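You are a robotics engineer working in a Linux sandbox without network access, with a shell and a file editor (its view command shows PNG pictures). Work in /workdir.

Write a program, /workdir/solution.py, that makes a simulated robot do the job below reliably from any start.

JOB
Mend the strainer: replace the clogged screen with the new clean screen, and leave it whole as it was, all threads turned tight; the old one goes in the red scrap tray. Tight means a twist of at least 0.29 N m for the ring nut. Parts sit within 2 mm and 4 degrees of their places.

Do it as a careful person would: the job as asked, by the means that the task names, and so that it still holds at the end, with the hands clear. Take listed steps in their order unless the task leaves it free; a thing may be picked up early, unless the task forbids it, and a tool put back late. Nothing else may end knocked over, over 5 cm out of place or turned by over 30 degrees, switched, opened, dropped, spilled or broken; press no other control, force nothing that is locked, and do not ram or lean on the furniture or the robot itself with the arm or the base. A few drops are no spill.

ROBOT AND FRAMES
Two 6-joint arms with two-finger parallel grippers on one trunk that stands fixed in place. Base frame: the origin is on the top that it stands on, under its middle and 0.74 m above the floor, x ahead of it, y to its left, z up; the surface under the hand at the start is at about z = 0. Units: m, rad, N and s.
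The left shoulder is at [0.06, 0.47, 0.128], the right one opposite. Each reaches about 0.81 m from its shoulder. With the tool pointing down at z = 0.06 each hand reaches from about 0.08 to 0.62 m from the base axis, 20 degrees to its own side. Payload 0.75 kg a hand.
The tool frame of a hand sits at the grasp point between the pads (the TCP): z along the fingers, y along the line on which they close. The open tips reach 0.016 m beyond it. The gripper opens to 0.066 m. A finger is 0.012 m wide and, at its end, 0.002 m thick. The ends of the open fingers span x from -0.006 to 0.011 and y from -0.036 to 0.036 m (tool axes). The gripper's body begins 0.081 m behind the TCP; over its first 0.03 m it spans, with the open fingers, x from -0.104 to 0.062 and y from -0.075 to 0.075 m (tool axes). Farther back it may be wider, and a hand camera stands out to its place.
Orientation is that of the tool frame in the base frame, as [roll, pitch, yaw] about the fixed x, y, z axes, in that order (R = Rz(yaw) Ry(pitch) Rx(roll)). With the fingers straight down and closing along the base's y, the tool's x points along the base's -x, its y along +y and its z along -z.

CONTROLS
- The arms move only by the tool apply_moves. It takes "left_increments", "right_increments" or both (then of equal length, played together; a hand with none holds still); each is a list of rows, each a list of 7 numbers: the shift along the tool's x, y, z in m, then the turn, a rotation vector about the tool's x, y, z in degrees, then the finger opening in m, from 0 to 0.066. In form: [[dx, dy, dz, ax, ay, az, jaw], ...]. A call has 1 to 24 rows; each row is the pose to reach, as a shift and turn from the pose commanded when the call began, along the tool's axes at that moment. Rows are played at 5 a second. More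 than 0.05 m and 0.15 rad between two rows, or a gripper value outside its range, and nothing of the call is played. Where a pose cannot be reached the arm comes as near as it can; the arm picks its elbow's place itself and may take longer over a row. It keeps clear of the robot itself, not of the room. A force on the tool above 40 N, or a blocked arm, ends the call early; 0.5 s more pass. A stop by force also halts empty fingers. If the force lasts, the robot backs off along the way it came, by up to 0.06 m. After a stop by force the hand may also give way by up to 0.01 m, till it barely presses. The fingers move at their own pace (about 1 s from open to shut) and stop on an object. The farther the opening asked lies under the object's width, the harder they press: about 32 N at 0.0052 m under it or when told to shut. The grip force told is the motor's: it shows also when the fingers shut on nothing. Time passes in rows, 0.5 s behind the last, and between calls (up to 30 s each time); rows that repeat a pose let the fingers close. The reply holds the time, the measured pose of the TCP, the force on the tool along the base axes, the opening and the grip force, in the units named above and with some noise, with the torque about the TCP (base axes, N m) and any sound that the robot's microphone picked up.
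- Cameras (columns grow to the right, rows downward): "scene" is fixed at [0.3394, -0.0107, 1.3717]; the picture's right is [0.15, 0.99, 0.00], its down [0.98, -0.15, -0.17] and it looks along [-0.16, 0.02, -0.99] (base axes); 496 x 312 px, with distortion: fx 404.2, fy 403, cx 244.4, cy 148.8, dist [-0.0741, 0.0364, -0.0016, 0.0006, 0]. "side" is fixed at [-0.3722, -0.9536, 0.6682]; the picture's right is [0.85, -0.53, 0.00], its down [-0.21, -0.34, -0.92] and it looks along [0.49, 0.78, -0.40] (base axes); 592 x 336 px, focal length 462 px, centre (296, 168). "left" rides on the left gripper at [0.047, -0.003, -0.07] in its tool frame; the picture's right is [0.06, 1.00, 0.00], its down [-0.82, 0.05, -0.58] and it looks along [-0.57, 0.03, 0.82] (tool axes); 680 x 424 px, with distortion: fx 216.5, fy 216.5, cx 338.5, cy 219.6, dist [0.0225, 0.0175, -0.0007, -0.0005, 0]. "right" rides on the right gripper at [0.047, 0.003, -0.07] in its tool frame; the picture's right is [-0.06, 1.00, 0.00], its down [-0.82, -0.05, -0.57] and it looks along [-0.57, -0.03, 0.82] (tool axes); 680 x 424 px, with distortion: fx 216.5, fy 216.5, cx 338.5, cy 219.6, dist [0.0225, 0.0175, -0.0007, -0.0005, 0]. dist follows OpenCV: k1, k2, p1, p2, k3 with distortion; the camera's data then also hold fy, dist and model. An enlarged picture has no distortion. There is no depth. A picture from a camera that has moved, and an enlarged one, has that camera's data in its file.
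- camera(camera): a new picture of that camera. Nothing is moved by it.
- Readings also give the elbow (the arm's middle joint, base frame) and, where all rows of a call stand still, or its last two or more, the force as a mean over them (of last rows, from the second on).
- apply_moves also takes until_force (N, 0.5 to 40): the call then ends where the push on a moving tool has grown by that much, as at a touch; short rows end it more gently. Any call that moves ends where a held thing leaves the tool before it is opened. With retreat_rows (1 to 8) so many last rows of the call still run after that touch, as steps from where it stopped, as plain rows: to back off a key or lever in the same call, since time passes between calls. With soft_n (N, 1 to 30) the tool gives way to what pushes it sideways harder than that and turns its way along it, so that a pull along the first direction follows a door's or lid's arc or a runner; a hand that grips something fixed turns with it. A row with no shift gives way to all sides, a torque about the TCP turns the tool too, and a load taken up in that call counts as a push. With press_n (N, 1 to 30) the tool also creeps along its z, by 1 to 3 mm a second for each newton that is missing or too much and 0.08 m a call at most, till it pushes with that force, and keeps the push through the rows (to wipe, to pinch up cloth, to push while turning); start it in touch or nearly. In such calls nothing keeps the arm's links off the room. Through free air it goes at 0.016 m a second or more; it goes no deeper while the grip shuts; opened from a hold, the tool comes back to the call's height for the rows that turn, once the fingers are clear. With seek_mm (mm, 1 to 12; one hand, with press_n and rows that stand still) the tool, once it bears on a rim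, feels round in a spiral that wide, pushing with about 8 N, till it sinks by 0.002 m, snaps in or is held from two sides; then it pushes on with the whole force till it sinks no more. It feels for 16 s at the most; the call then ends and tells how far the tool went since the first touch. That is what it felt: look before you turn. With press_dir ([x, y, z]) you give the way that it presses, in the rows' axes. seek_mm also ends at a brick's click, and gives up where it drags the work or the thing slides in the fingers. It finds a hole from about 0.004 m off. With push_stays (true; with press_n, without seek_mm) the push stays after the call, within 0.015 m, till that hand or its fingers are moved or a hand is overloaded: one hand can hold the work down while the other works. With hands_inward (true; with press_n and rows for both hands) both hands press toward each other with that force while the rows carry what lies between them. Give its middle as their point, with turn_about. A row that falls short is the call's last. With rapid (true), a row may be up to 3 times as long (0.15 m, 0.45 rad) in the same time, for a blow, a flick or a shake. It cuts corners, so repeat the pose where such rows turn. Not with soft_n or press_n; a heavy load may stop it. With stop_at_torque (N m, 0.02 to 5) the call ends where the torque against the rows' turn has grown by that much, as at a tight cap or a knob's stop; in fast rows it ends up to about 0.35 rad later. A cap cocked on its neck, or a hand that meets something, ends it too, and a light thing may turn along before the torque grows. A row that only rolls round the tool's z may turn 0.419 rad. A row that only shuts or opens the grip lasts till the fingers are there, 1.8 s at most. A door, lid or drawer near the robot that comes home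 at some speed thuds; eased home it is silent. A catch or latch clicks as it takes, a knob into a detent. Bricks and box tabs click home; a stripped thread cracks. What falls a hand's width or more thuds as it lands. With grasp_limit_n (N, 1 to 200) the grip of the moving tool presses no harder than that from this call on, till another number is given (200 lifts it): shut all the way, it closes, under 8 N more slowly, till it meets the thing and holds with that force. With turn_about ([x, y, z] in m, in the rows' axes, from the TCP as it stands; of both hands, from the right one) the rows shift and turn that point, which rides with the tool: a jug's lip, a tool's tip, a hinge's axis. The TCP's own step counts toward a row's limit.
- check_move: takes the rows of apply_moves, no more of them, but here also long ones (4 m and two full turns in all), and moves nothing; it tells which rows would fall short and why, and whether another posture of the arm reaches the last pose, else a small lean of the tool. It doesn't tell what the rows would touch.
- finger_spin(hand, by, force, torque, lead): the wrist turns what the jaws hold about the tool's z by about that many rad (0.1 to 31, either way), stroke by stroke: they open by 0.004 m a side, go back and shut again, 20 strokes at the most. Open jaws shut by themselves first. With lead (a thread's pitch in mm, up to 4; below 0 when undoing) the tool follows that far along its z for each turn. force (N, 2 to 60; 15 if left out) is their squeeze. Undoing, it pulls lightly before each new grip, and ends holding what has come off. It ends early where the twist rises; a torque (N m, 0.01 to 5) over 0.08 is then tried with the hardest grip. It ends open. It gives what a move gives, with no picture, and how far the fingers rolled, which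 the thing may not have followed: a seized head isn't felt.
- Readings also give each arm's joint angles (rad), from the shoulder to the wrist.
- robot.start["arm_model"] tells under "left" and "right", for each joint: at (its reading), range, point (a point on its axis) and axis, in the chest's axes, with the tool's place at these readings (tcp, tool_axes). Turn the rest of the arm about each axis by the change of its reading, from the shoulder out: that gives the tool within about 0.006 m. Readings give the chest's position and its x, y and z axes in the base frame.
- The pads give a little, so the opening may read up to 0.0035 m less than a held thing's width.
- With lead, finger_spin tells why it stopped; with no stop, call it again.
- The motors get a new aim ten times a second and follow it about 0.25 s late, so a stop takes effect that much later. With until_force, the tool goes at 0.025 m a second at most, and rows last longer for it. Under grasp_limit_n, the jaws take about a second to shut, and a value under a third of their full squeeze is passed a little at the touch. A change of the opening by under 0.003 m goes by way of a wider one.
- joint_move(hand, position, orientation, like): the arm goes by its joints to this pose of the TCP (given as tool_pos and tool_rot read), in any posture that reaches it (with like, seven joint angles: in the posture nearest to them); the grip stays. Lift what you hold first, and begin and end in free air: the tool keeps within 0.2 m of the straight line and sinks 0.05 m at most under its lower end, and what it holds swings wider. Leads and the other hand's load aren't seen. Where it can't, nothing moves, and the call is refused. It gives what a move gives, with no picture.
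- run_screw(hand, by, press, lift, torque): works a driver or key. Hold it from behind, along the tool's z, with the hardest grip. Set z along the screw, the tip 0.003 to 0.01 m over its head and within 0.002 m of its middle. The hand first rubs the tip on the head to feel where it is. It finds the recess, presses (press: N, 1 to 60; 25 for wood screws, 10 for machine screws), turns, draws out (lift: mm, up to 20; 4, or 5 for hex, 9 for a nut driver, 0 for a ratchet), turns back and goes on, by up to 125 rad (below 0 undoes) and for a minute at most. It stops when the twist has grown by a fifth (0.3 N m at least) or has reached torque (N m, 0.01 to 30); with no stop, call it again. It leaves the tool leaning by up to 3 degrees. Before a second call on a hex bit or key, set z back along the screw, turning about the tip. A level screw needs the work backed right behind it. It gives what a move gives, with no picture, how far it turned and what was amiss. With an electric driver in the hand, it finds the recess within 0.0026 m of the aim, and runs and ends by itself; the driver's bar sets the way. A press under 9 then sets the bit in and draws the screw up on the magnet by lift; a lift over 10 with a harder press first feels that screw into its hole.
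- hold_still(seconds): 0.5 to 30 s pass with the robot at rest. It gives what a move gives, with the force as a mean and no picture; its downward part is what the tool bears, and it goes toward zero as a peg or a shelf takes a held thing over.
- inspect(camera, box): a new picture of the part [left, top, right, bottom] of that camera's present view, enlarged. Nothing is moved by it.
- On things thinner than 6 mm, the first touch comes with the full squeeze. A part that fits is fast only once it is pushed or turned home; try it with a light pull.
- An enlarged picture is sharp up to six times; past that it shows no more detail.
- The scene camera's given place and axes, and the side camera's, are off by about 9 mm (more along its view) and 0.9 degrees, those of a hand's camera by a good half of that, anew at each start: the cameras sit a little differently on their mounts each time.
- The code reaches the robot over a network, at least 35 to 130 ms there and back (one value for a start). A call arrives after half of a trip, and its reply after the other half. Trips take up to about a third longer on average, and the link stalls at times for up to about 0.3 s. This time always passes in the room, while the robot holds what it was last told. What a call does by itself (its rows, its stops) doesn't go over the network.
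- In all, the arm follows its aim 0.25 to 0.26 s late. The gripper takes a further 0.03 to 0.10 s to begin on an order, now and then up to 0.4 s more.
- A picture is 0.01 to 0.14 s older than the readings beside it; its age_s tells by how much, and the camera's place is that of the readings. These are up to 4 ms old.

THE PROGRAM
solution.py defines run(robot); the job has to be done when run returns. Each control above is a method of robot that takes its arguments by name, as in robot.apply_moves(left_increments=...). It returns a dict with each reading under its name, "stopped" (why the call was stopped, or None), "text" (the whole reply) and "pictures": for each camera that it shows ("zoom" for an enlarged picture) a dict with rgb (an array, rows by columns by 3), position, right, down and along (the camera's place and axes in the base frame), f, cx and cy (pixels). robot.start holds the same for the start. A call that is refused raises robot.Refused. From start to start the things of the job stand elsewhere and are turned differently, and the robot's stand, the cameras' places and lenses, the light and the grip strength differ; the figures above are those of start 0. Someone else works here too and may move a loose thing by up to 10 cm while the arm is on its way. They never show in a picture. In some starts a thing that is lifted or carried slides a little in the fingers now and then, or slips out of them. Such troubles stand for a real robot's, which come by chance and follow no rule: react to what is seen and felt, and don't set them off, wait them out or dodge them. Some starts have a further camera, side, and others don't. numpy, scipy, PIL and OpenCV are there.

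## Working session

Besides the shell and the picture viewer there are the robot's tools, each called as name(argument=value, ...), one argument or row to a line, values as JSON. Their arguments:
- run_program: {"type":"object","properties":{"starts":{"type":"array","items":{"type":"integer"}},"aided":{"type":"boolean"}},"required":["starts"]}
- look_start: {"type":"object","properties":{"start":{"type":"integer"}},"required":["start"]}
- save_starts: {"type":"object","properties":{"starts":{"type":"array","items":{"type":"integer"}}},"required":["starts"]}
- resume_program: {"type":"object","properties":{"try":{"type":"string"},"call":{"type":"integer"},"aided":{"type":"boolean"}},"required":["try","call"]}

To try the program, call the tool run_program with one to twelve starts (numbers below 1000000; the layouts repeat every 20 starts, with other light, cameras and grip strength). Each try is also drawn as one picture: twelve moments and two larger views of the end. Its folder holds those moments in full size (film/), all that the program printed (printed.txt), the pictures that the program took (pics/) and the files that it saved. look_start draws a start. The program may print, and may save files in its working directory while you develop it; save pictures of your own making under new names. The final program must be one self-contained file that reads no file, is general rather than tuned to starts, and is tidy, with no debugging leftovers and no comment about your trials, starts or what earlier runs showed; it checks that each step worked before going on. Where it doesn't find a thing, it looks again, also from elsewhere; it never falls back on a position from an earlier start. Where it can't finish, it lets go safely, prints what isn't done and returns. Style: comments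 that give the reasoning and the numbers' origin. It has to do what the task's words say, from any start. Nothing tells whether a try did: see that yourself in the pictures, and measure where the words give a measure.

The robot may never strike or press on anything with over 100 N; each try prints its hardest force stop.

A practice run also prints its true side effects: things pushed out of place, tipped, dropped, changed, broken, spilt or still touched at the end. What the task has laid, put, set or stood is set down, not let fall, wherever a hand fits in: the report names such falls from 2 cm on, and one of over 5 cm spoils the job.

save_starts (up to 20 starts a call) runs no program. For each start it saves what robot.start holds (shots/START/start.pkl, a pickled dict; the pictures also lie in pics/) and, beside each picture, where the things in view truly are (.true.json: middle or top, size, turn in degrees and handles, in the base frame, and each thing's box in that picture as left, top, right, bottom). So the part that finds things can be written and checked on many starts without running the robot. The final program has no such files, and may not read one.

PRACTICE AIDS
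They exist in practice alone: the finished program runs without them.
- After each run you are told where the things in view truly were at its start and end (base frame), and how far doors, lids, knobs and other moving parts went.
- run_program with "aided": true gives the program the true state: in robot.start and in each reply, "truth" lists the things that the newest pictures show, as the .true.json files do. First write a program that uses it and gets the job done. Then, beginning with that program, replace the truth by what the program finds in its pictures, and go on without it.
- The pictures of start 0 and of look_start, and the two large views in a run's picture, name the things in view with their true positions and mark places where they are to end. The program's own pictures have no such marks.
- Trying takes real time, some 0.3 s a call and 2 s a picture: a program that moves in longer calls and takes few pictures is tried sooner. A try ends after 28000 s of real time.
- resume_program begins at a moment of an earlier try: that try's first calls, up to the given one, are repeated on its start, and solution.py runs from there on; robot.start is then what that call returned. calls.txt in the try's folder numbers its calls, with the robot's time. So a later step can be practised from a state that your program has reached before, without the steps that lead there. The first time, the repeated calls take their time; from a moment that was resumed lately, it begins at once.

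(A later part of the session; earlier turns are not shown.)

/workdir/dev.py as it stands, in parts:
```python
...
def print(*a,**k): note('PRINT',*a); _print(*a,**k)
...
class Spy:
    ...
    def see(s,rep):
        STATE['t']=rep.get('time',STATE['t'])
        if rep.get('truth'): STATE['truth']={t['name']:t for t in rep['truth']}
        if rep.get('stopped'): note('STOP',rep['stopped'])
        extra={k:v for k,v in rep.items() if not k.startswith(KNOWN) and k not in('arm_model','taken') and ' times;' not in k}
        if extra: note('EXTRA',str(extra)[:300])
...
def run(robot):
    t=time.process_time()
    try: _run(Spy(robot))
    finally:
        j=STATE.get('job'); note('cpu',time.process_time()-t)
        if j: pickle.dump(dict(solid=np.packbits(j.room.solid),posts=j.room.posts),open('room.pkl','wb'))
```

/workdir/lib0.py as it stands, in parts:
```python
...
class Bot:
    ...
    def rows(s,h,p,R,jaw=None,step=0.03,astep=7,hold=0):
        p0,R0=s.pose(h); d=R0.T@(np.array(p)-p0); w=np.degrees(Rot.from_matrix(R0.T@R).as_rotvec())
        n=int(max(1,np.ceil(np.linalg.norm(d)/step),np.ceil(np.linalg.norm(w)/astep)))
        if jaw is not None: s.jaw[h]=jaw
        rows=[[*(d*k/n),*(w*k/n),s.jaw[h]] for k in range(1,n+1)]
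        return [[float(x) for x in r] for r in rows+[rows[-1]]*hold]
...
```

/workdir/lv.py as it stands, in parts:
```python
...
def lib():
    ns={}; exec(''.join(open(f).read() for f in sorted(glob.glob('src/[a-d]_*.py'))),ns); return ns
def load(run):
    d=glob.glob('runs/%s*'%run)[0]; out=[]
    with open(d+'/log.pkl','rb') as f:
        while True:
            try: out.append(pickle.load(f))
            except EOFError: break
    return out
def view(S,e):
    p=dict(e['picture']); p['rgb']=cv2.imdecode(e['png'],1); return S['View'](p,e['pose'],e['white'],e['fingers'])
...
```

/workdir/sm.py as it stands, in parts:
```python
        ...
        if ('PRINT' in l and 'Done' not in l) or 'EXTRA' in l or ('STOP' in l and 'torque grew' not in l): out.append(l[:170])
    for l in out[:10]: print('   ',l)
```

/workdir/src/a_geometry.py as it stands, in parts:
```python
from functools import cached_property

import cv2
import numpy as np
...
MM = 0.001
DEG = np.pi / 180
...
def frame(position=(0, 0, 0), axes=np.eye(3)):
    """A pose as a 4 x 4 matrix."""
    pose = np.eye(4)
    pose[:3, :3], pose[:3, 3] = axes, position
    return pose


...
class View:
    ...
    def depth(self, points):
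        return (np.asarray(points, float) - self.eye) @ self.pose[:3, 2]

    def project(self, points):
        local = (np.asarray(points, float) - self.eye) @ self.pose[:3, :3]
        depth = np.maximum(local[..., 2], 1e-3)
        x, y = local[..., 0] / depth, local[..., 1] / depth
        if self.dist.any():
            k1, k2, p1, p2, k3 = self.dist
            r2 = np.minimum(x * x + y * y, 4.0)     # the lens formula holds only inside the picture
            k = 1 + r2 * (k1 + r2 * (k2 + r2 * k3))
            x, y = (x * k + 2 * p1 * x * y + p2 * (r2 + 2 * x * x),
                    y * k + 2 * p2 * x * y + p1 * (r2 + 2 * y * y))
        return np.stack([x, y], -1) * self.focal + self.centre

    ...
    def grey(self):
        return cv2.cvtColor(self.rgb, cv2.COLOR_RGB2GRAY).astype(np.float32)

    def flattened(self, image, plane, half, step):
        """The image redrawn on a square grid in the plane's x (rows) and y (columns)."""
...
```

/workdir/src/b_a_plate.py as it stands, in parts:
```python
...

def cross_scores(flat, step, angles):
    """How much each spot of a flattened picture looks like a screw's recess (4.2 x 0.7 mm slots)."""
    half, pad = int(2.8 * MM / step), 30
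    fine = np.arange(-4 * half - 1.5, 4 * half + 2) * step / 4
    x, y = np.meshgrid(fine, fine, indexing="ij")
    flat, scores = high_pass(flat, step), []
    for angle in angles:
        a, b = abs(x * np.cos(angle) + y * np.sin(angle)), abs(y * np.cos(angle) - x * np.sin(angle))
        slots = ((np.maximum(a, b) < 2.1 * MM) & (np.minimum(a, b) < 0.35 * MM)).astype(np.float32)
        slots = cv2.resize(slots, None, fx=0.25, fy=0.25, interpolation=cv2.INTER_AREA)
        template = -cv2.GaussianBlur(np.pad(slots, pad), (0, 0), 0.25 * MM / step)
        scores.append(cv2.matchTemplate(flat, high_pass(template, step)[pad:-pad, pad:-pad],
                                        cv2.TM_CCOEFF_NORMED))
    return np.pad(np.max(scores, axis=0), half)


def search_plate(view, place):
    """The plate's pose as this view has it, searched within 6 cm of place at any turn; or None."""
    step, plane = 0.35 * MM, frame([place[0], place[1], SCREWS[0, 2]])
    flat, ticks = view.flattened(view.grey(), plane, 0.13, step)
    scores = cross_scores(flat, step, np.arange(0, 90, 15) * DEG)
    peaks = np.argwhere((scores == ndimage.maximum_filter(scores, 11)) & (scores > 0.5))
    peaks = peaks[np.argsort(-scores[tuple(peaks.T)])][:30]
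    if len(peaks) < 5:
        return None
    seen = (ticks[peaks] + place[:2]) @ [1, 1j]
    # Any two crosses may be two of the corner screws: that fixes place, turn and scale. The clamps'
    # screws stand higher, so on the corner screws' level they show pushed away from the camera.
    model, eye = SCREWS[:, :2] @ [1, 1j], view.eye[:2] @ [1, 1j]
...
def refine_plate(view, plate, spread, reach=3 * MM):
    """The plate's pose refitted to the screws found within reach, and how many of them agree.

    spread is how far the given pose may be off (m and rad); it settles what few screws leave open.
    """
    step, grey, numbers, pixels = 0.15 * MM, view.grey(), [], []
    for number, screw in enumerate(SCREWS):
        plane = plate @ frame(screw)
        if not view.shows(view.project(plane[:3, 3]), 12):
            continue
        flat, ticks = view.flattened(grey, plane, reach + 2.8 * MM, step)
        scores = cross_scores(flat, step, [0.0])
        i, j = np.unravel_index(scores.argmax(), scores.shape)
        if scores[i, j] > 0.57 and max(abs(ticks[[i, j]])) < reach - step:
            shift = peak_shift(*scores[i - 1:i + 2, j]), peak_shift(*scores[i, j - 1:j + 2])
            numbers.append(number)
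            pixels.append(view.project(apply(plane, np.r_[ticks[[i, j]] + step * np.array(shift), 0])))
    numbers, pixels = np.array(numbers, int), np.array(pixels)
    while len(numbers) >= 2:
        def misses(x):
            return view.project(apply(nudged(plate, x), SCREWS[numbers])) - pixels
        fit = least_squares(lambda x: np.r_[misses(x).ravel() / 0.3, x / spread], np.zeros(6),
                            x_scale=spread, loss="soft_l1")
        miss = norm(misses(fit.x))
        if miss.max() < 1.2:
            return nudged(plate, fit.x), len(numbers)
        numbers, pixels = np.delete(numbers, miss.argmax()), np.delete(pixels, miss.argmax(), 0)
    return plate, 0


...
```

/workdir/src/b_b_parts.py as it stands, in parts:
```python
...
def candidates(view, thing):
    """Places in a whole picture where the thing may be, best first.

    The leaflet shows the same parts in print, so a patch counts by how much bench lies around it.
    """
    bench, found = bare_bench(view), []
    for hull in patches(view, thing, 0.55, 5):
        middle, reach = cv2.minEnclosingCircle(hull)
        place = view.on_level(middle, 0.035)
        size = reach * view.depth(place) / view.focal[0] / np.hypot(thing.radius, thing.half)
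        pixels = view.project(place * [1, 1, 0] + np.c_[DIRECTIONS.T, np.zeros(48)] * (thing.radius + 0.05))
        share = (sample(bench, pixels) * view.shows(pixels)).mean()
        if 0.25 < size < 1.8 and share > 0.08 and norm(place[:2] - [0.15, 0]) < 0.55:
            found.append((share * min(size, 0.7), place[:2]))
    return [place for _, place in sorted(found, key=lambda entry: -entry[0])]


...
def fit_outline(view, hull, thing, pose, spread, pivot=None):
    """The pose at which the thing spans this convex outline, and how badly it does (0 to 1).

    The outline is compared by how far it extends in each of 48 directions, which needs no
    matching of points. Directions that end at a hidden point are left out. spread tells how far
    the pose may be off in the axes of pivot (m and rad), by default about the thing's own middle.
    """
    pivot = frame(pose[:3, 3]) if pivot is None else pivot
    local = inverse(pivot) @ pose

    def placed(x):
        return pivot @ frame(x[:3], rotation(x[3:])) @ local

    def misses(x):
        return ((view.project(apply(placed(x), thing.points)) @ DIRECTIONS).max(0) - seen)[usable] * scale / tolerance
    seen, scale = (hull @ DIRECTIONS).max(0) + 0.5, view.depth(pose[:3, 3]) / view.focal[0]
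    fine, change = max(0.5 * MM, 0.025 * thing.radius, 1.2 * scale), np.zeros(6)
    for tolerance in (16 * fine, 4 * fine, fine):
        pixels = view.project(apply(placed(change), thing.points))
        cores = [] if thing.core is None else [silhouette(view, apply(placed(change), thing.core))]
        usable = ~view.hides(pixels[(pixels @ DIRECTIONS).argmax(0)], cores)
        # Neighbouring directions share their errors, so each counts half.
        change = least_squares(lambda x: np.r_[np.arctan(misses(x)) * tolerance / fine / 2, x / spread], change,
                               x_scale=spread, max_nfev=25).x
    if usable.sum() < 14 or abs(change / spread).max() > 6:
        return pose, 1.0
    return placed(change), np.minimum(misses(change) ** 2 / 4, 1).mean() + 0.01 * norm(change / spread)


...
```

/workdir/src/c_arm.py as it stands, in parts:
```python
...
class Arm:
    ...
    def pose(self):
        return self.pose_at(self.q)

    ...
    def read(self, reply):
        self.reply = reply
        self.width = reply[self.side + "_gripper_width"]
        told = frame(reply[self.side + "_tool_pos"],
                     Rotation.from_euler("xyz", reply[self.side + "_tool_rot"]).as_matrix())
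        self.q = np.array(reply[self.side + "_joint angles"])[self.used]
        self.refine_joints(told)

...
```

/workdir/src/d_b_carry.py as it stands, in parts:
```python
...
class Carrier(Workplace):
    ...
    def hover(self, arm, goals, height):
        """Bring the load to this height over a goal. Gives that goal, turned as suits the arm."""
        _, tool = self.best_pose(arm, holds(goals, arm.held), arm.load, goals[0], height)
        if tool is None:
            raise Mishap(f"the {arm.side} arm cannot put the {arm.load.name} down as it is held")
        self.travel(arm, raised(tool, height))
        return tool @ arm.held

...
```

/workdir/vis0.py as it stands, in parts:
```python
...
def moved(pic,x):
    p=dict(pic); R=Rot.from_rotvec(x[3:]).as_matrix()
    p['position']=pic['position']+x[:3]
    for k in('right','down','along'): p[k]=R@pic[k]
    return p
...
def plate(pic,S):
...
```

run_program(
  starts=[5,11,13,0,8,14],
  aided=true,
)

```text
start 5: the program ran to its end; ended at 579 s after 361 calls; force stops 0; side effects: none; picture: runs/016_start5/film.png
truly, at the start (base frame, m): clean screen middle [0.117, -0.081, 0.028], turned -134.0 degrees; strainer bowl middle [0.2, 0.03, 0.071], turned -90.0 degrees; ring nut middle [0.2, 0.03, 0.046], turned -90.0 degrees; clogged screen middle [0.2, 0.03, 0.066], turned -90.0 degrees; red scrap tray top [0.35, -0.26, 0.004], turned -93.0 degrees; leaflet middle [0.355, 0.079, 0.133], turned -88.0 degrees; scrap tray middle [0.35, -0.26, 0.018], turned -93.0 degrees; descaler tub middle [0.585, -0.215, 0.048], turned -99.0 degrees; spring tub middle [0.51, -0.42, 0.03], turned -106.0 degrees; gaskets carton middle [0.605, -0.34, 0.025], turned -93.0 degrees; sealant bottle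 middle [0.445, 0.39, 0.051], turned -77.0 degrees; washer tub middle [0.495, -0.51, 0.022], turned -109.0 degrees; oil bottle middle [0.57, 0.345, 0.061], turned -79.0 degrees; hose tails carton middle [0.6, -0.49, 0.03], turned -86.0 degrees
truly, at the end (base frame, m): clean screen middle [0.117, -0.081, 0.028], turned -134.0 degrees; strainer bowl middle [0.2, 0.03, 0.071], turned -90.0 degrees; ring nut middle [0.2, 0.03, 0.055], turned 165.0 degrees; clogged screen middle [0.2, 0.03, 0.066], turned -90.0 degrees; red scrap tray top [0.35, -0.26, 0.004], turned -93.0 degrees; scrap tray middle [0.35, -0.26, 0.018], turned -93.0 degrees; leaflet middle [0.355, 0.079, 0.133], turned -88.0 degrees; sealant bottle middle [0.445, 0.39, 0.051], turned -77.0 degrees; o-ring tub middle [0.44, 0.475, 0.028], turned -74.0 degrees; spring tub middle [0.51, -0.42, 0.03], turned -106.0 degrees
Trying again: the bowl with its nut is no longer where it was.
Trying again: the bowl with its nut is no longer where it was.
Trying again: the bowl with its nut is no longer where it was.
Trying again: the bowl with its nut is no longer where it was.
Trying again: the bowl with its nut is no longer where it was.
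Trying again: the bowl with its nut is no longer where it was.
Trying again: the bowl with its nut is no longer where it was.
Trying again: the bowl with its nut is no longer where it was.
Trying again: the bowl with its nut is no longer where it was.
Trying again: the bowl with its nut is no longer where it was.
Trying again: the bowl with its nut is no longer where it was.
Trying again: the bowl with its nut is no longer where it was.
Trying again: the bowl with its nut is no longer where it was.
Trying again: the bowl with its nut is no longer where it was.
Trying again: the bowl with its nut is no longer where it was.
Trying again: the bowl with its nut is no longer where it was.
Stopped, as too many mishaps. Not done: the clogged screen is not in the tray; the clean screen is not known to be seated; the ring nut has not been tightened on it.

start 11: the program ran to its end; ended at 747 s after 409 calls; force stops 0; side effects: none; picture: runs/016_start11/film.png
truly, at the start (base frame, m): clean screen middle [0.174, -0.014, 0.028], turned 156.0 degrees; strainer bowl middle [0.1, 0.08, 0.071], turned -90.0 degrees; ring nut middle [0.1, 0.08, 0.046], turned -90.0 degrees; clogged screen middle [0.1, 0.08, 0.066], turned -90.0 degrees; red scrap tray top [0.124, -0.144, 0.004], turned -158.0 degrees; leaflet middle [0.318, 0.171, 0.133], turned -88.0 degrees; descaler tub middle [0.485, -0.165, 0.048], turned -99.0 degrees; scrap tray middle [0.124, -0.144, 0.018], turned -158.0 degrees; gaskets carton middle [0.505, -0.29, 0.025], turned -93.0 degrees; spring tub middle [0.41, -0.37, 0.03], turned -106.0 degrees; oil bottle middle [0.47, 0.395, 0.061], turned -79.0 degrees; sealant bottle middle [0.345, 0.44, 0.051], turned -77.0 degrees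; washer tub middle [0.395, -0.46, 0.022], turned -109.0 degrees; hose tails carton middle [0.5, -0.44, 0.03], turned -86.0 degrees; o-ring tub middle [0.34, 0.525, 0.028], turned -74.0 degrees
truly, at the end (base frame, m): clean screen middle [0.1, 0.08, 0.066], turned 78.0 degrees; strainer bowl middle [0.1, 0.08, 0.071], turned -104.0 degrees; ring nut middle [0.1, 0.08, 0.046], turned 118.0 degrees; clogged screen middle [0.127, -0.141, 0.032], turned 118.0 degrees; red scrap tray top [0.125, -0.143, 0.004], turned -158.0 degrees; leaflet middle [0.318, 0.171, 0.133], turned -88.0 degrees; sealant bottle middle [0.345, 0.44, 0.051], turned -77.0 degrees; scrap tray middle [0.125, -0.143, 0.018], turned -158.0 degrees; spring tub middle [0.41, -0.37, 0.03], turned -106.0 degrees; washer tub middle [0.395, -0.46, 0.022], turned -109.0 degrees; o-ring tub middle [0.34, 0.525, 0.028], turned -74.0 degrees; oil bottle middle [0.47, 0.395, 0.061], turned -79.0 degrees; descaler tub middle [0.485, -0.165, 0.048], turned -99.0 degrees; gaskets carton middle [0.505, -0.29, 0.025], turned -93.0 degrees; hose tails carton middle [0.5, -0.44, 0.03], turned -86.0 degrees; grease tin middle [0.33, 0.62, 0.024], turned -71.0 degrees
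Trying again: the clean screen is no longer where it was.
Done: the clean screen is in, the nut is tight and the clogged screen is in the tray.

start 13: the program ran to its end; ended at 759 s after 401 calls; force stops 2, the hardest at 40 N; side effects: none; picture: runs/016_start13/film.png
truly, at the start (base frame, m): clean screen middle [0.136, -0.089, 0.028], turned -123.0 degrees; strainer bowl middle [0.15, 0.03, 0.071], turned -90.0 degrees; ring nut middle [0.15, 0.03, 0.046], turned -90.0 degrees; clogged screen middle [0.15, 0.03, 0.066], turned -90.0 degrees; red scrap tray top [0.155, -0.212, 0.004], turned -103.0 degrees; leaflet middle [0.371, 0.096, 0.133], turned -93.0 degrees; descaler tub middle [0.535, -0.215, 0.048], turned -99.0 degrees; scrap tray middle [0.155, -0.212, 0.018], turned -103.0 degrees; spring tub middle [0.46, -0.42, 0.03], turned -106.0 degrees; gaskets carton middle [0.555, -0.34, 0.025], turned -93.0 degrees; washer tub middle [0.445, -0.51, 0.022], turned -109.0 degrees; hose tails carton middle [0.55, -0.49, 0.03], turned -86.0 degrees; sealant bottle middle [0.395, 0.39, 0.051], turned -77.0 degrees
truly, at the end (base frame, m): clean screen middle [0.136, -0.089, 0.028], turned -123.0 degrees; strainer bowl middle [0.042, 0.15, 0.029], turned -150.0 degrees; ring nut middle [0.042, 0.151, 0.009], turned 122.0 degrees; clogged screen middle [0.15, 0.03, 0.066], turned -90.0 degrees; red scrap tray top [0.155, -0.212, 0.004], turned -103.0 degrees; scrap tray middle [0.155, -0.212, 0.018], turned -103.0 degrees; sealant bottle middle [0.395, 0.39, 0.051], turned -77.0 degrees; leaflet middle [0.371, 0.096, 0.133], turned -93.0 degrees; o-ring tub middle [0.39, 0.475, 0.028], turned -74.0 degrees; spring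 tub middle [0.46, -0.42, 0.03], turned -106.0 degrees; grease tin middle [0.38, 0.57, 0.024], turned -71.0 degrees; washer tub middle [0.445, -0.51, 0.022], turned -109.0 degrees; descaler tub middle [0.535, -0.215, 0.048], turned -99.0 degrees
Trying again: the clogged screen is no longer where it was.
Trying again: the clogged screen is no longer where it was.
Trying again: the clogged screen is no longer where it was.
Trying again: the clogged screen is no longer where it was.
Trying again: the clogged screen is no longer where it was.
Trying again: the clogged screen is no longer where it was.
Trying again: the clogged screen is no longer where it was.
Trying again: the clogged screen is no longer where it was.
Trying again: the clogged screen is no longer where it was.
Trying again: the clogged screen is no longer where it was.
Trying again: the right arm was stopped: stopped in row 3 (right hand): the force on the tool passed its limit at 40 N (the readings are from after the stop); the commanded pose is now the measured one.
Trying again: the clogged screen is no longer where it was.
Trying again: the clogged screen is no longer where it was.
Trying again: the right arm was stopped: stopped in row 3 (right hand): the force on the tool passed its limit at 40 N (the readings are from after the stop); the commanded pose is now the measured one.
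Trying again: the clogged screen is no longer where it was.
Trying again: the clogged screen is no longer where it was.
Stopped, as too many mishaps. Not done: the clogged screen is not in the tray; the clean screen is not known to be seated; the ring nut has not been tightened on it.

start 0: the program ran to its end; ended at 797 s after 439 calls; force stops 0; side effects: none; picture: runs/016_start0/film.png
truly, at the start (base frame, m): clean screen middle [0.196, -0.054, 0.028], turned -141.0 degrees; strainer bowl middle [0.2, 0.08, 0.071], turned -90.0 degrees; ring nut middle [0.2, 0.08, 0.046], turned -90.0 degrees; clogged screen middle [0.2, 0.08, 0.066], turned -90.0 degrees; red scrap tray top [0.35, -0.21, 0.004], turned -93.0 degrees; leaflet middle [0.398, 0.099, 0.133], turned -89.0 degrees; scrap tray middle [0.35, -0.21, 0.018], turned -93.0 degrees; descaler tub middle [0.585, -0.165, 0.048], turned -99.0 degrees; spring tub middle [0.51, -0.37, 0.03], turned -106.0 degrees; sealant bottle middle [0.445, 0.44, 0.051], turned -77.0 degrees
truly, at the end (base frame, m): clean screen middle [0.2, 0.08, 0.066], turned -97.0 degrees; strainer bowl middle [0.2, 0.08, 0.071], turned 88.0 degrees; ring nut middle [0.2, 0.08, 0.046], turned -36.0 degrees; clogged screen middle [0.357, -0.216, 0.032], turned -1.0 degrees; red scrap tray top [0.35, -0.21, 0.004], turned -93.0 degrees; scrap tray middle [0.35, -0.21, 0.018], turned -93.0 degrees; leaflet middle [0.398, 0.099, 0.133], turned -89.0 degrees; sealant bottle middle [0.445, 0.44, 0.051], turned -77.0 degrees; spring tub middle [0.51, -0.37, 0.03], turned -106.0 degrees; o-ring tub middle [0.44, 0.525, 0.028], turned -74.0 degrees; washer tub middle [0.495, -0.46, 0.022], turned -109.0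 degrees
Done: the clean screen is in, the nut is tight and the clogged screen is in the tray.

start 8: the program ran to its end; ended at 807 s after 490 calls; force stops 0; side effects: none; picture: runs/016_start8/film.png
truly, at the start (base frame, m): clean screen middle [0.099, -0.02, 0.028], turned -94.0 degrees; strainer bowl middle [0.2, 0.08, 0.071], turned -90.0 degrees; ring nut middle [0.2, 0.08, 0.046], turned -90.0 degrees; clogged screen middle [0.2, 0.08, 0.066], turned -90.0 degrees; red scrap tray top [0.35, -0.21, 0.004], turned -93.0 degrees; leaflet middle [0.385, 0.178, 0.133], turned -98.0 degrees; scrap tray middle [0.35, -0.21, 0.018], turned -93.0 degrees; descaler tub middle [0.585, -0.165, 0.048], turned -99.0 degrees; sealant bottle middle [0.445, 0.44, 0.051], turned -77.0 degrees; spring tub middle [0.51, -0.37, 0.03], turned -106.0 degrees; gaskets carton middle [0.605, -0.29, 0.025], turned -93.0 degrees; o-ring tub middle [0.44, 0.525, 0.028], turned -74.0 degrees; washer tub middle [0.495, -0.46, 0.022], turned -109.0 degrees
truly, at the end (base frame, m): clean screen middle [0.2, 0.081, 0.066], turned 95.0 degrees; strainer bowl middle [0.2, 0.08, 0.071], turned -76.0 degrees; ring nut middle [0.2, 0.08, 0.046], turned -174.0 degrees; clogged screen middle [0.349, -0.203, 0.032], turned 15.0 degrees; red scrap tray top [0.351, -0.21, 0.004], turned -93.0 degrees; leaflet middle [0.385, 0.178, 0.133], turned -98.0 degrees; scrap tray middle [0.351, -0.21, 0.018], turned -93.0 degrees; spring tub middle [0.51, -0.37, 0.03], turned -106.0 degrees; o-ring tub middle [0.44, 0.525, 0.028], turned -74.0 degrees; washer tub middle [0.495, -0.46, 0.022], turned -109.0 degrees
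Trying again: the ring nut does not sit squarely on the strainer.
Done: the clean screen is in, the nut is tight and the clogged screen is in the tray.

start 14: the program ran to its end; ended at 340 s after 214 calls; force stops 0; side effects: none; picture: runs/016_start14/film.png
truly, at the start (base frame, m): clean screen middle [0.072, 0.088, 0.028], turned 154.0 degrees; strainer bowl middle [0.2, 0.08, 0.071], turned -90.0 degrees; ring nut middle [0.2, 0.08, 0.046], turned -90.0 degrees; clogged screen middle [0.2, 0.08, 0.066], turned -90.0 degrees; red scrap tray top [0.35, -0.21, 0.004], turned -93.0 degrees; leaflet middle [0.379, 0.161, 0.133], turned -98.0 degrees; scrap tray middle [0.35, -0.21, 0.018], turned -93.0 degrees; sealant bottle middle [0.445, 0.44, 0.051], turned -77.0 degrees; descaler tub middle [0.585, -0.165, 0.048], turned -99.0 degrees; oil bottle middle [0.57, 0.395, 0.061], turned -79.0 degrees; o-ring tub middle [0.44, 0.525, 0.028], turned -74.0 degrees; spring tub middle [0.51, -0.37, 0.03], turned -106.0 degrees; gaskets carton middle [0.605, -0.29, 0.025], turned -93.0 degrees; returns carton middle [0.575, 0.55, 0.05], turned -93.0 degrees
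truly, at the end (base frame, m): clean screen middle [0.072, 0.088, 0.028], turned 154.0 degrees; strainer bowl middle [0.2, 0.08, 0.071], turned -90.0 degrees; ring nut middle [0.2, 0.08, 0.046], turned -90.0 degrees; clogged screen middle [0.2, 0.08, 0.066], turned -90.0 degrees; red scrap tray top [0.35, -0.21, 0.004], turned -93.0 degrees; leaflet middle [0.379, 0.161, 0.133], turned -98.0 degrees; scrap tray middle [0.35, -0.21, 0.018], turned -93.0 degrees; sealant bottle middle [0.445, 0.44, 0.051], turned -77.0 degrees; spring tub middle [0.51, -0.37, 0.03], turned -106.0 degrees; washer tub middle [0.495, -0.46, 0.022], turned -109.0 degrees
Stopped, as the strainer is nowhere to be seen. Not done: the clogged screen is not in the tray; the clean screen is not known to be seated; the ring nut has not been tightened on it.
```

```bash
cd /workdir; sed -i 's/out\[:10\]/out[:4]/' sm.py; python3 sm.py 016 | cut -c1-260; echo; grep -v "settle\|  sight" runs/016_start5/trace.txt | awk '/NONE/&&!f&&$1>150{f=NR} {a[NR]=$0} END{for(i=f-3;i<f+8;i++)print a[i]}' | cut -c1-150;echo; grep -v "settle\|  sight" runs/016_start13/trace.txt | awk '/track clogged NONE/&&!f{f=NR} {a[NR]=$0} END{for(i=f-3;i<f+8;i++)print a[i]}' | cut -c1-150; grep -B3 STOP runs/016_start13/trace.txt | cut -c1-130
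```

```text
016_start0 t=797 cal=44 grip=32 sights<3:3/44 short=0.6 1.6 -2.2 0.0 wind=['0.6 0.6 turns 3.09'] travelmiss=12
   holdmax [1.6, 0.8, 1.4, 0.6, 4.0, 0.0] bad>.3: ['14:clean=0.42', '29:clean=0.41', '37:clogged=0.41', '42:scrap=0.46', '44:scrap=0.39', '47:scrap=0.44', '50:clean=0.42'] NONE: ['39:track:scrap', '40:recog:scrap', '43:track:scrap']
016_start11 t=746 cal=44 grip=30 sights<3:6/42 short=-1.3 0.2 -1.4 -0.3 wind=['0.6 0.69 turns 3.11'] travelmiss=8
   holdmax [2.0, 0.7, 2.5, 0.5, 3.3, 0.0] bad>.3: ['50:clean=0.38'] NONE: ['46:track:clean', '47:recog:clean']
    368 #201 PRINT Trying again: the clean screen is no longer where it was.
016_start13 t=759 cal=44 grip=34 sights<3:1/46 short=-1.0 wind=[] travelmiss=14
   holdmax [0.7, 0.3, 0.1, 0.2, 0.8, 0.0] bad>.3: ['36:clogged=0.34', '47:clogged=0.43', '58:clogged=0.42', '63:clogged=0.31', '69:clogged=0.37', '74:clogged=0.33', '80:clogged=0.34', '81:clogged=0.31'] NONE: ['35:track:clogged', '38:track:clogged', '39:recog:
    293 #158 PRINT Trying again: the clogged screen is no longer where it was.
    312 #168 PRINT Trying again: the clogged screen is no longer where it was.
    358 #190 PRINT Trying again: the clogged screen is no longer where it was.
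    378 #200 PRINT Trying again: the clogged screen is no longer where it was.
016_start14 t=340 cal= grip=0 sights<3:0/0 short= wind=[] travelmiss=8
   holdmax None bad>.3: ['64:bowl=0.43', '78:bowl=0.42', '106:bowl=0.34'] NONE: ['1:recog:bowl', '2:recog:bowl', '4:search:', '5:search:', '6:search:', '8:recog:bowl', '9:recog:bowl', '11:search:', '12:search:', '13:search:', '16:search:', '17:search:']
    331 #209 PRINT Stopped, as the strainer is nowhere to be seen. Not done: the clogged screen is not in the tray; the clean screen is not known to be seated; the ring nut h
016_start5 t=578 cal=44 grip=29 sights<3:0/49 short= wind=[] travelmiss=7
   holdmax None bad>.3: ['12:scrap=0.37', '27:scrap=0.37', '38:scrap=0.36', '46:scrap=0.37', '54:scrap=0.37', '64:scrap=0.37', '72:scrap=0.37', '82:scrap=0.37'] NONE: ['30:track:bowl', '32:track:bowl', '33:recog:bowl', '41:track:bowl', '42:recog:bowl', '49:tra
    241 #129 PRINT Trying again: the bowl with its nut is no longer where it was.
    262 #144 PRINT Trying again: the bowl with its nut is no longer where it was.
    279 #157 PRINT Trying again: the bowl with its nut is no longer where it was.
    302 #174 PRINT Trying again: the bowl with its nut is no longer where it was.
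016_start8 t=807 cal=44 grip=34 sights<3:20/57 short=-0.4 0.0 -1.1 4.5 7.1 0.5 wind=['0.6 0.62 turns 3.02'] travelmiss=8
   holdmax [1.0, 1.1, 1.2, 0.8, 5.6, 0.1] bad>.3: [] NONE: ['24:recog:bowl']
    173 #96 PRINT Trying again: the ring nut does not sit squarely on the strainer.

226 #123 [28] cand clean s [[124.0, -88.0]] true [117. -81.  28.] 0
226 #124 [29] recog clean s [122.1 -84.9  27.7] 1 bad 0.15 true [117. -81.  28.] 0
238 #126 travel left [205.3  25.6 145.4] yaw 150 pitch 30 miss [ 0.3  1.  -0.1]
238 #127 [30] track bowl wi NONE bad 1.00 true [200.  30.  55.] 0
238 #127 [31] recog bowl wi [210.5  24.9   9. ] 0 bad 0.07 true [200.  30.  55.] 0
241 #129 [32] track bowl wi NONE bad 1.00 true [200.  30.  55.] 0
241 #129 [33] recog bowl wi NONE bad 1.00 true [200.  30.  55.] 0
241 #129 PRINT Trying again: the bowl with its nut is no longer where it was.
241 #129 == recover
248 #135 [34] cand bowl wi [] true [200.  30.  55.] 0
248 #136 [35] cand bowl wi [[202.0, 25.0], [309.0, -82.0]] true [200.  30.  55.] 0

268 #145 == scrap_clogged
273 #146 travel left [200. 300. 300.] yaw -0 pitch 0 miss [ 0.8 -1.1  0. ]
280 #148 travel right [154.8  36.  132. ] yaw 135 pitch 10 miss [ 1.2  1.6 13.7]
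280 #149 [35] track clogged NONE bad 0.76 true [150.  30.  66.] 0
280 #149 [36] recog clogged [139.7  52.   30.8] 0 bad 0.34 true [150.  30.  66.] 0
287 #153 [37] track clogged d [ 2.1 -0.5  4.5] [-0.2  0.  -0.1] at [141.8  51.4  35.3] bad 0.27 true [150.  30.  66.] 0
293 #158 [38] track clogged NONE bad 0.64 true [150.  30.  66.] 0
293 #158 [39] recog clogged NONE bad 9.00 true [150.  30.  66.] 0
293 #158 PRINT Trying again: the clogged screen is no longer where it was.
293 #158 == recover
302 #163 == scrap_clogged
614 #318    settle [ 1.4 -2.1 -8.1]
614 #319    sight 3 [-0.2  0.1  0.1] [-0.  0.  0.]
614 #319 [93] track clogged d [-6.4 -2.1  4.2] [-0.1 -0.2  1.9] at [135.5  50.8  39.3] bad 0.49 true [150.  30.  66.] 0
620 #323 STOP stopped in row 3 (right hand): the force on the tool passed its limit at 40 N (the readings are from after the stop)
--
702 #368 EXTRA {'stops so far': '1, the hardest at 40 N'}
703 #369 EXTRA {'stops so far': '1, the hardest at 40 N'}
704 #370 EXTRA {'stops so far': '1, the hardest at 40 N'}
706 #371 STOP stopped in row 3 (right hand): the force on the tool passed its limit at 40 N (the readings are from after the stop)
```

```bash
cd /workdir; sed -i "s/not in('arm_model','taken')/not in('arm_model','taken','stops so far')/" dev.py; sed -i 's#glob.glob(.runs/%s\*.%run)\[0\]#glob.glob("runs/%s*"%run if "_" not in run else "runs/%s_start%s"%tuple(run.split("_")))[0]#' lv.py; python3 lv.py 016_5 4 400 30 32 016_13:35 016_13:38 016_14:4 016_14:5 016_14:11 016_14:16 016_0:14 016_0:37 016_0:39 016_0:42 016_11:46 016_11:50 016_8:23 016_5:12
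```

```text
(no output)
```

View /workdir/v/m.png

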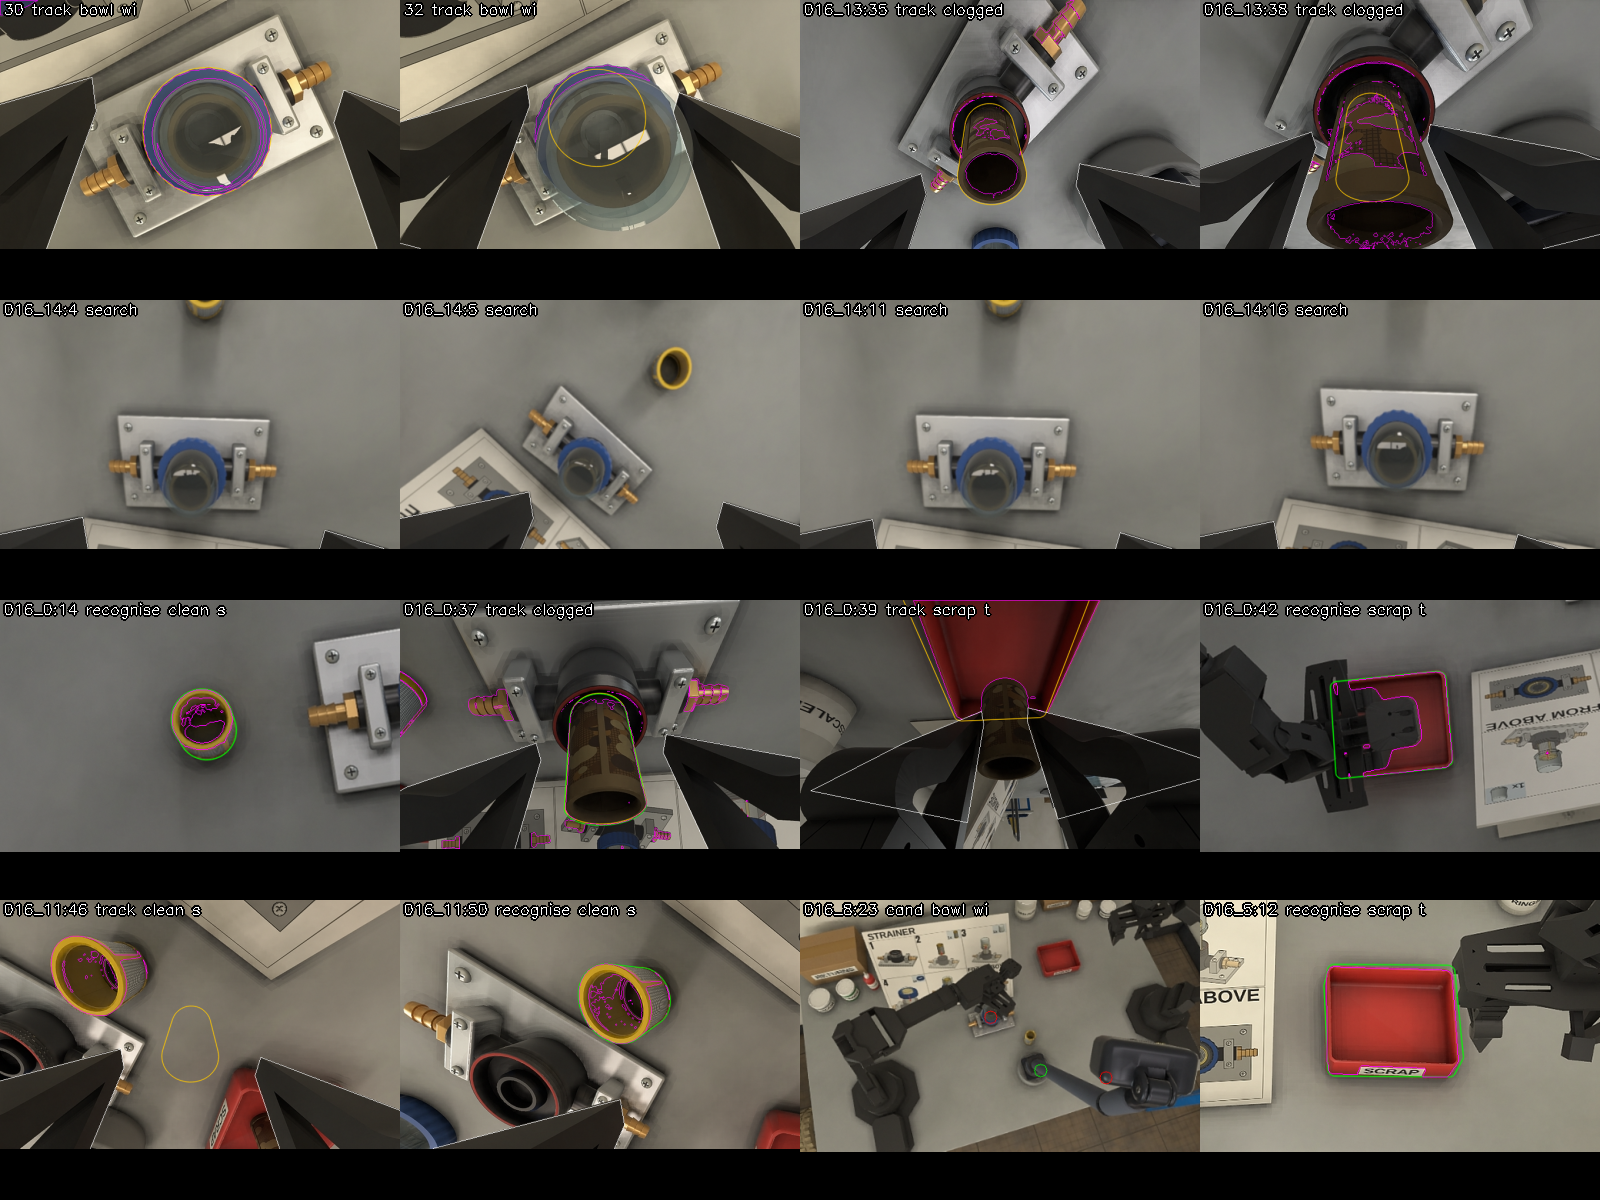

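```bash
cd /workdir
cat > t4.py <<'EOF'
import lv,numpy as np,cv2,re
S=lv.lib(); rows=[]
def row(v,plate):
    r=[]
    for s in S['SCREWS']:
        f,_=v.flattened(v.grey(),plate@S['frame'](s),.0066,.00012); r.append(np.clip((f-f.min())/(np.ptp(f)+1)*255,0,255).astype(np.uint8))
    return np.hstack(r)
for run in('016_8','016_0','016_11'):
    L=open('runs/%s_start%s/trace.txt'%tuple(run.split('_'))).read().split('\n'); E=lv.load(run)
    idx=[(int(re.search(r'\[(\d+)\]',L[k+1])[1]),int(l.split('sight')[1].split()[0])) for k,l in enumerate(L) if '  sight' in l and '[' in L[k+1] and re.search(r'\[(\d+)\]',L[k+1])]
    print(run,' '.join('%d:%d'%x for x in idx))
    bad=[i for i,n in idx if n<3 and E[i].get('pivot') is None]
    for i in bad[::max(1,len(bad)//3)][:3 if run=='016_8' else 1]:
        v=lv.view(S,E[i]); rows.append(np.hstack([row(v,E[i]['plate']),cv2.resize(v.grey().astype(np.uint8),(178,111))])); print(i,v.depth(E[i]['plate'][:3,3])/v.focal[0]*1000)
E=lv.load('016_14'); v=lv.view(S,E[4]); im=cv2.resize(v.grey().astype(np.uint8)[170:370,170:480],(1066,688))[:400]
cv2.imwrite('v/m.png',np.vstack(rows+[im]))
EOF
python3 t4.py
```

```text
016_8 15:7 16:7 17:2 18:2 19:2 20:2 21:2 22:2 25:7 26:7 27:7 28:2 29:2 30:2 35:7 36:7 37:5 40:8 41:8 42:5 55:2 56:2 57:2 58:2 59:2 60:2 61:2 62:2 63:2 64:3 65:8 70:5 71:5 72:5 73:5 74:5 75:5 76:5 77:5 78:5 79:5 80:5 81:5 82:5 83:5 84:5 85:5 86:6 87:2 88:4 89:4 90:5 91:4 92:4 93:4 94:4 95:0
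17 0.41051990098981944
20 0.42715598368728136
28 0.4362778296447548
016_0 15:7 16:7 17:2 18:2 19:3 20:2 21:3 22:3 23:3 24:3 25:3 30:7 31:6 32:6 35:6 36:8 37:7 55:5 56:4 57:5 58:5 59:5 60:4 61:7 66:5 67:5 68:5 69:5 70:5 71:5 72:5 73:5 74:5 75:5 76:6 77:4 78:4 79:4 80:4 81:4 82:4 83:4 84:4 85:4
17 0.42076488479538393
016_11 15:7 16:6 17:3 18:3 19:3 20:3 21:3 22:3 23:3 24:3 25:3 30:7 31:8 32:5 35:8 36:8 37:6 55:0 56:2 57:2 58:0 59:2 64:5 65:5 66:5 67:5 68:5 69:6 70:6 71:6 72:6 73:6 74:6 75:4 76:5 77:5 78:5 79:5 80:5 81:5 82:4 83:2
59 0.3887718790797005
```

View /workdir/v/m.png

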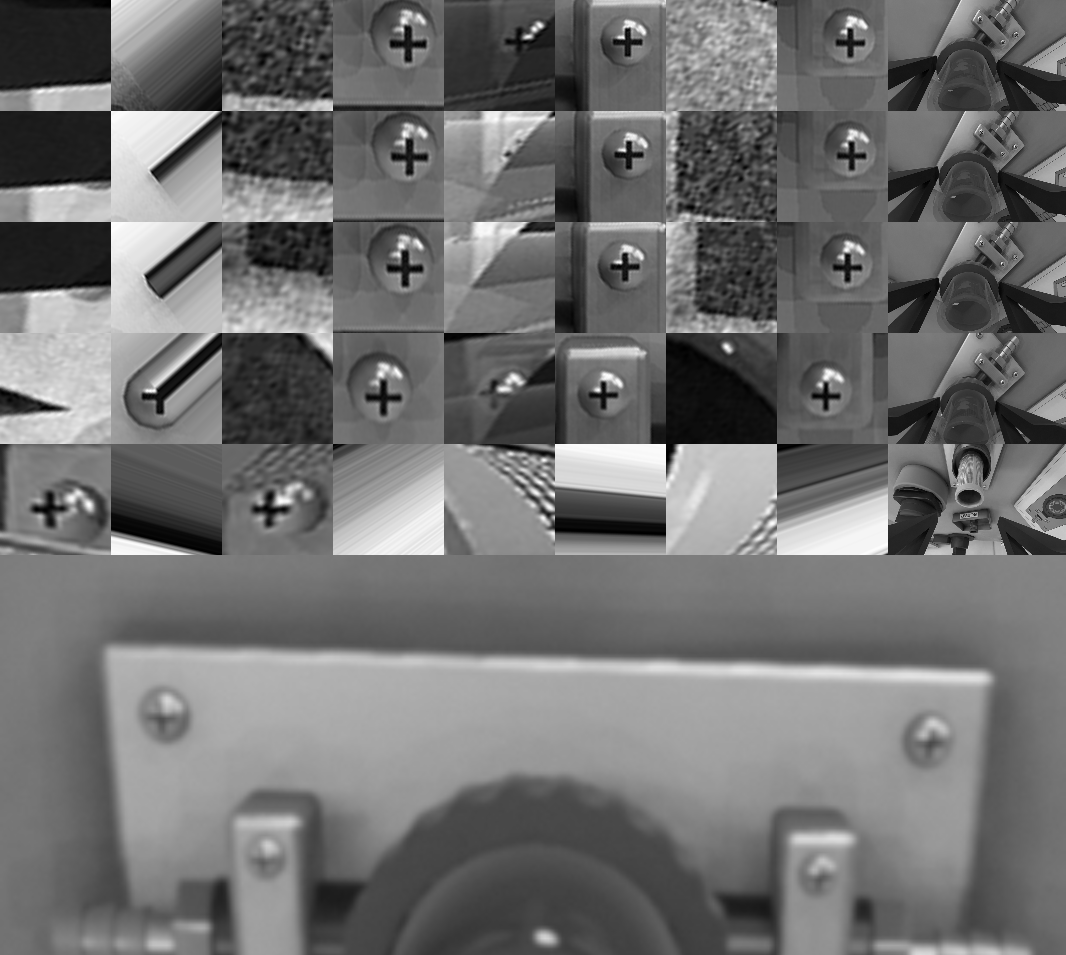

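```bash
cd /workdir; python3 - <<'EOF'
p='src/b_a_plate.py'; s=open(p).read()
s=s.replace('''def cross_scores(flat, step, angles):
    """How much each spot of a flattened picture looks like a screw's recess (4.2 x 0.7 mm slots)."""''','''def cross_scores(flat, step, angles, pixel):
    """How much each spot of a flattened picture looks like a screw's recess (4.2 x 0.7 mm slots).

    The cameras blur by up to 1.5 pixels; pixel is the size of one there (m).
    """''')
s=s.replace('''    for angle in angles:
        a, b''','''    for angle, blur in product(angles, (0.25 * MM, max(0.4 * MM, 1.3 * pixel))):
        a, b''').replace("(0, 0), 0.25 * MM / step)\n        scores","(0, 0), blur / step)\n        scores")
s=s.replace("np.arange(0, 90, 15) * DEG)","np.arange(0, 90, 15) * DEG, view.scale(plane))").replace("cross_scores(flat, step, [0.0])","cross_scores(flat, step, [0.0], view.scale(plane))")
open(p,'w').write(s)
p='src/a_geometry.py'; s=open(p).read()
s=s.replace("from functools import cached_property\n","from functools import cached_property\nfrom itertools import product\n")
s=s.replace('''    def project(self, points):''','''    def scale(self, pose):
        """The size of a pixel (m) at the distance of this pose."""
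        return self.depth(pose[:3, 3]) / self.focal[0]

    def project(self, points):''')
open(p,'w').write(s)
p='src/b_b_parts.py'; s=open(p).read()
s=s.replace("view.depth(pose[:3, 3]) / view.focal[0]","view.scale(pose)").replace("view.depth(place) / view.focal[0]","view.scale(frame(place))")
open(p,'w').write(s)
EOF
cat > t4.py <<'EOF'
import lv,numpy as np,cv2,re
from scipy import ndimage
S=lv.lib(); np.set_printoptions(precision=2,suppress=True,linewidth=250)
E=lv.load('016_14'); ims=[]
for i in (4,5,6,16):
    v=lv.view(S,E[i]); pl=S['frame']([*E[i]['place'],.0113]); flat,t=v.flattened(v.grey(),pl,.1,.00035)
    sc=S['cross_scores'](flat,.00035,np.arange(0,90,15)*np.pi/180,v.scale(pl))
    pk=np.argwhere((sc==ndimage.maximum_filter(sc,11))&(sc>.4)); pk=pk[np.argsort(-sc[tuple(pk.T)])][:40]
    im=cv2.cvtColor(flat.clip(0,255).astype(np.uint8),cv2.COLOR_GRAY2BGR)
    for k,(a,b) in enumerate(pk): cv2.putText(im,'%d'%(sc[a,b]*100),(int(b)+6,int(a)),0,.35,(0,0,255) if k<15 else (255,0,0),1); cv2.circle(im,(int(b),int(a)),7,(0,255,0),1)
    ims.append(im[86:-86]); print(v.scale(pl)*1000,S['search_plate'](v,E[i]['place']) is not None)
cv2.imwrite('v/m.png',np.vstack([np.hstack(ims[:2]),np.hstack(ims[2:])]))
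EOF
python3 t4.py
```

```text
0.5458744890901088 False
0.7104301491351195 False
0.62431218222318 False
0.5461042652705442 False
```

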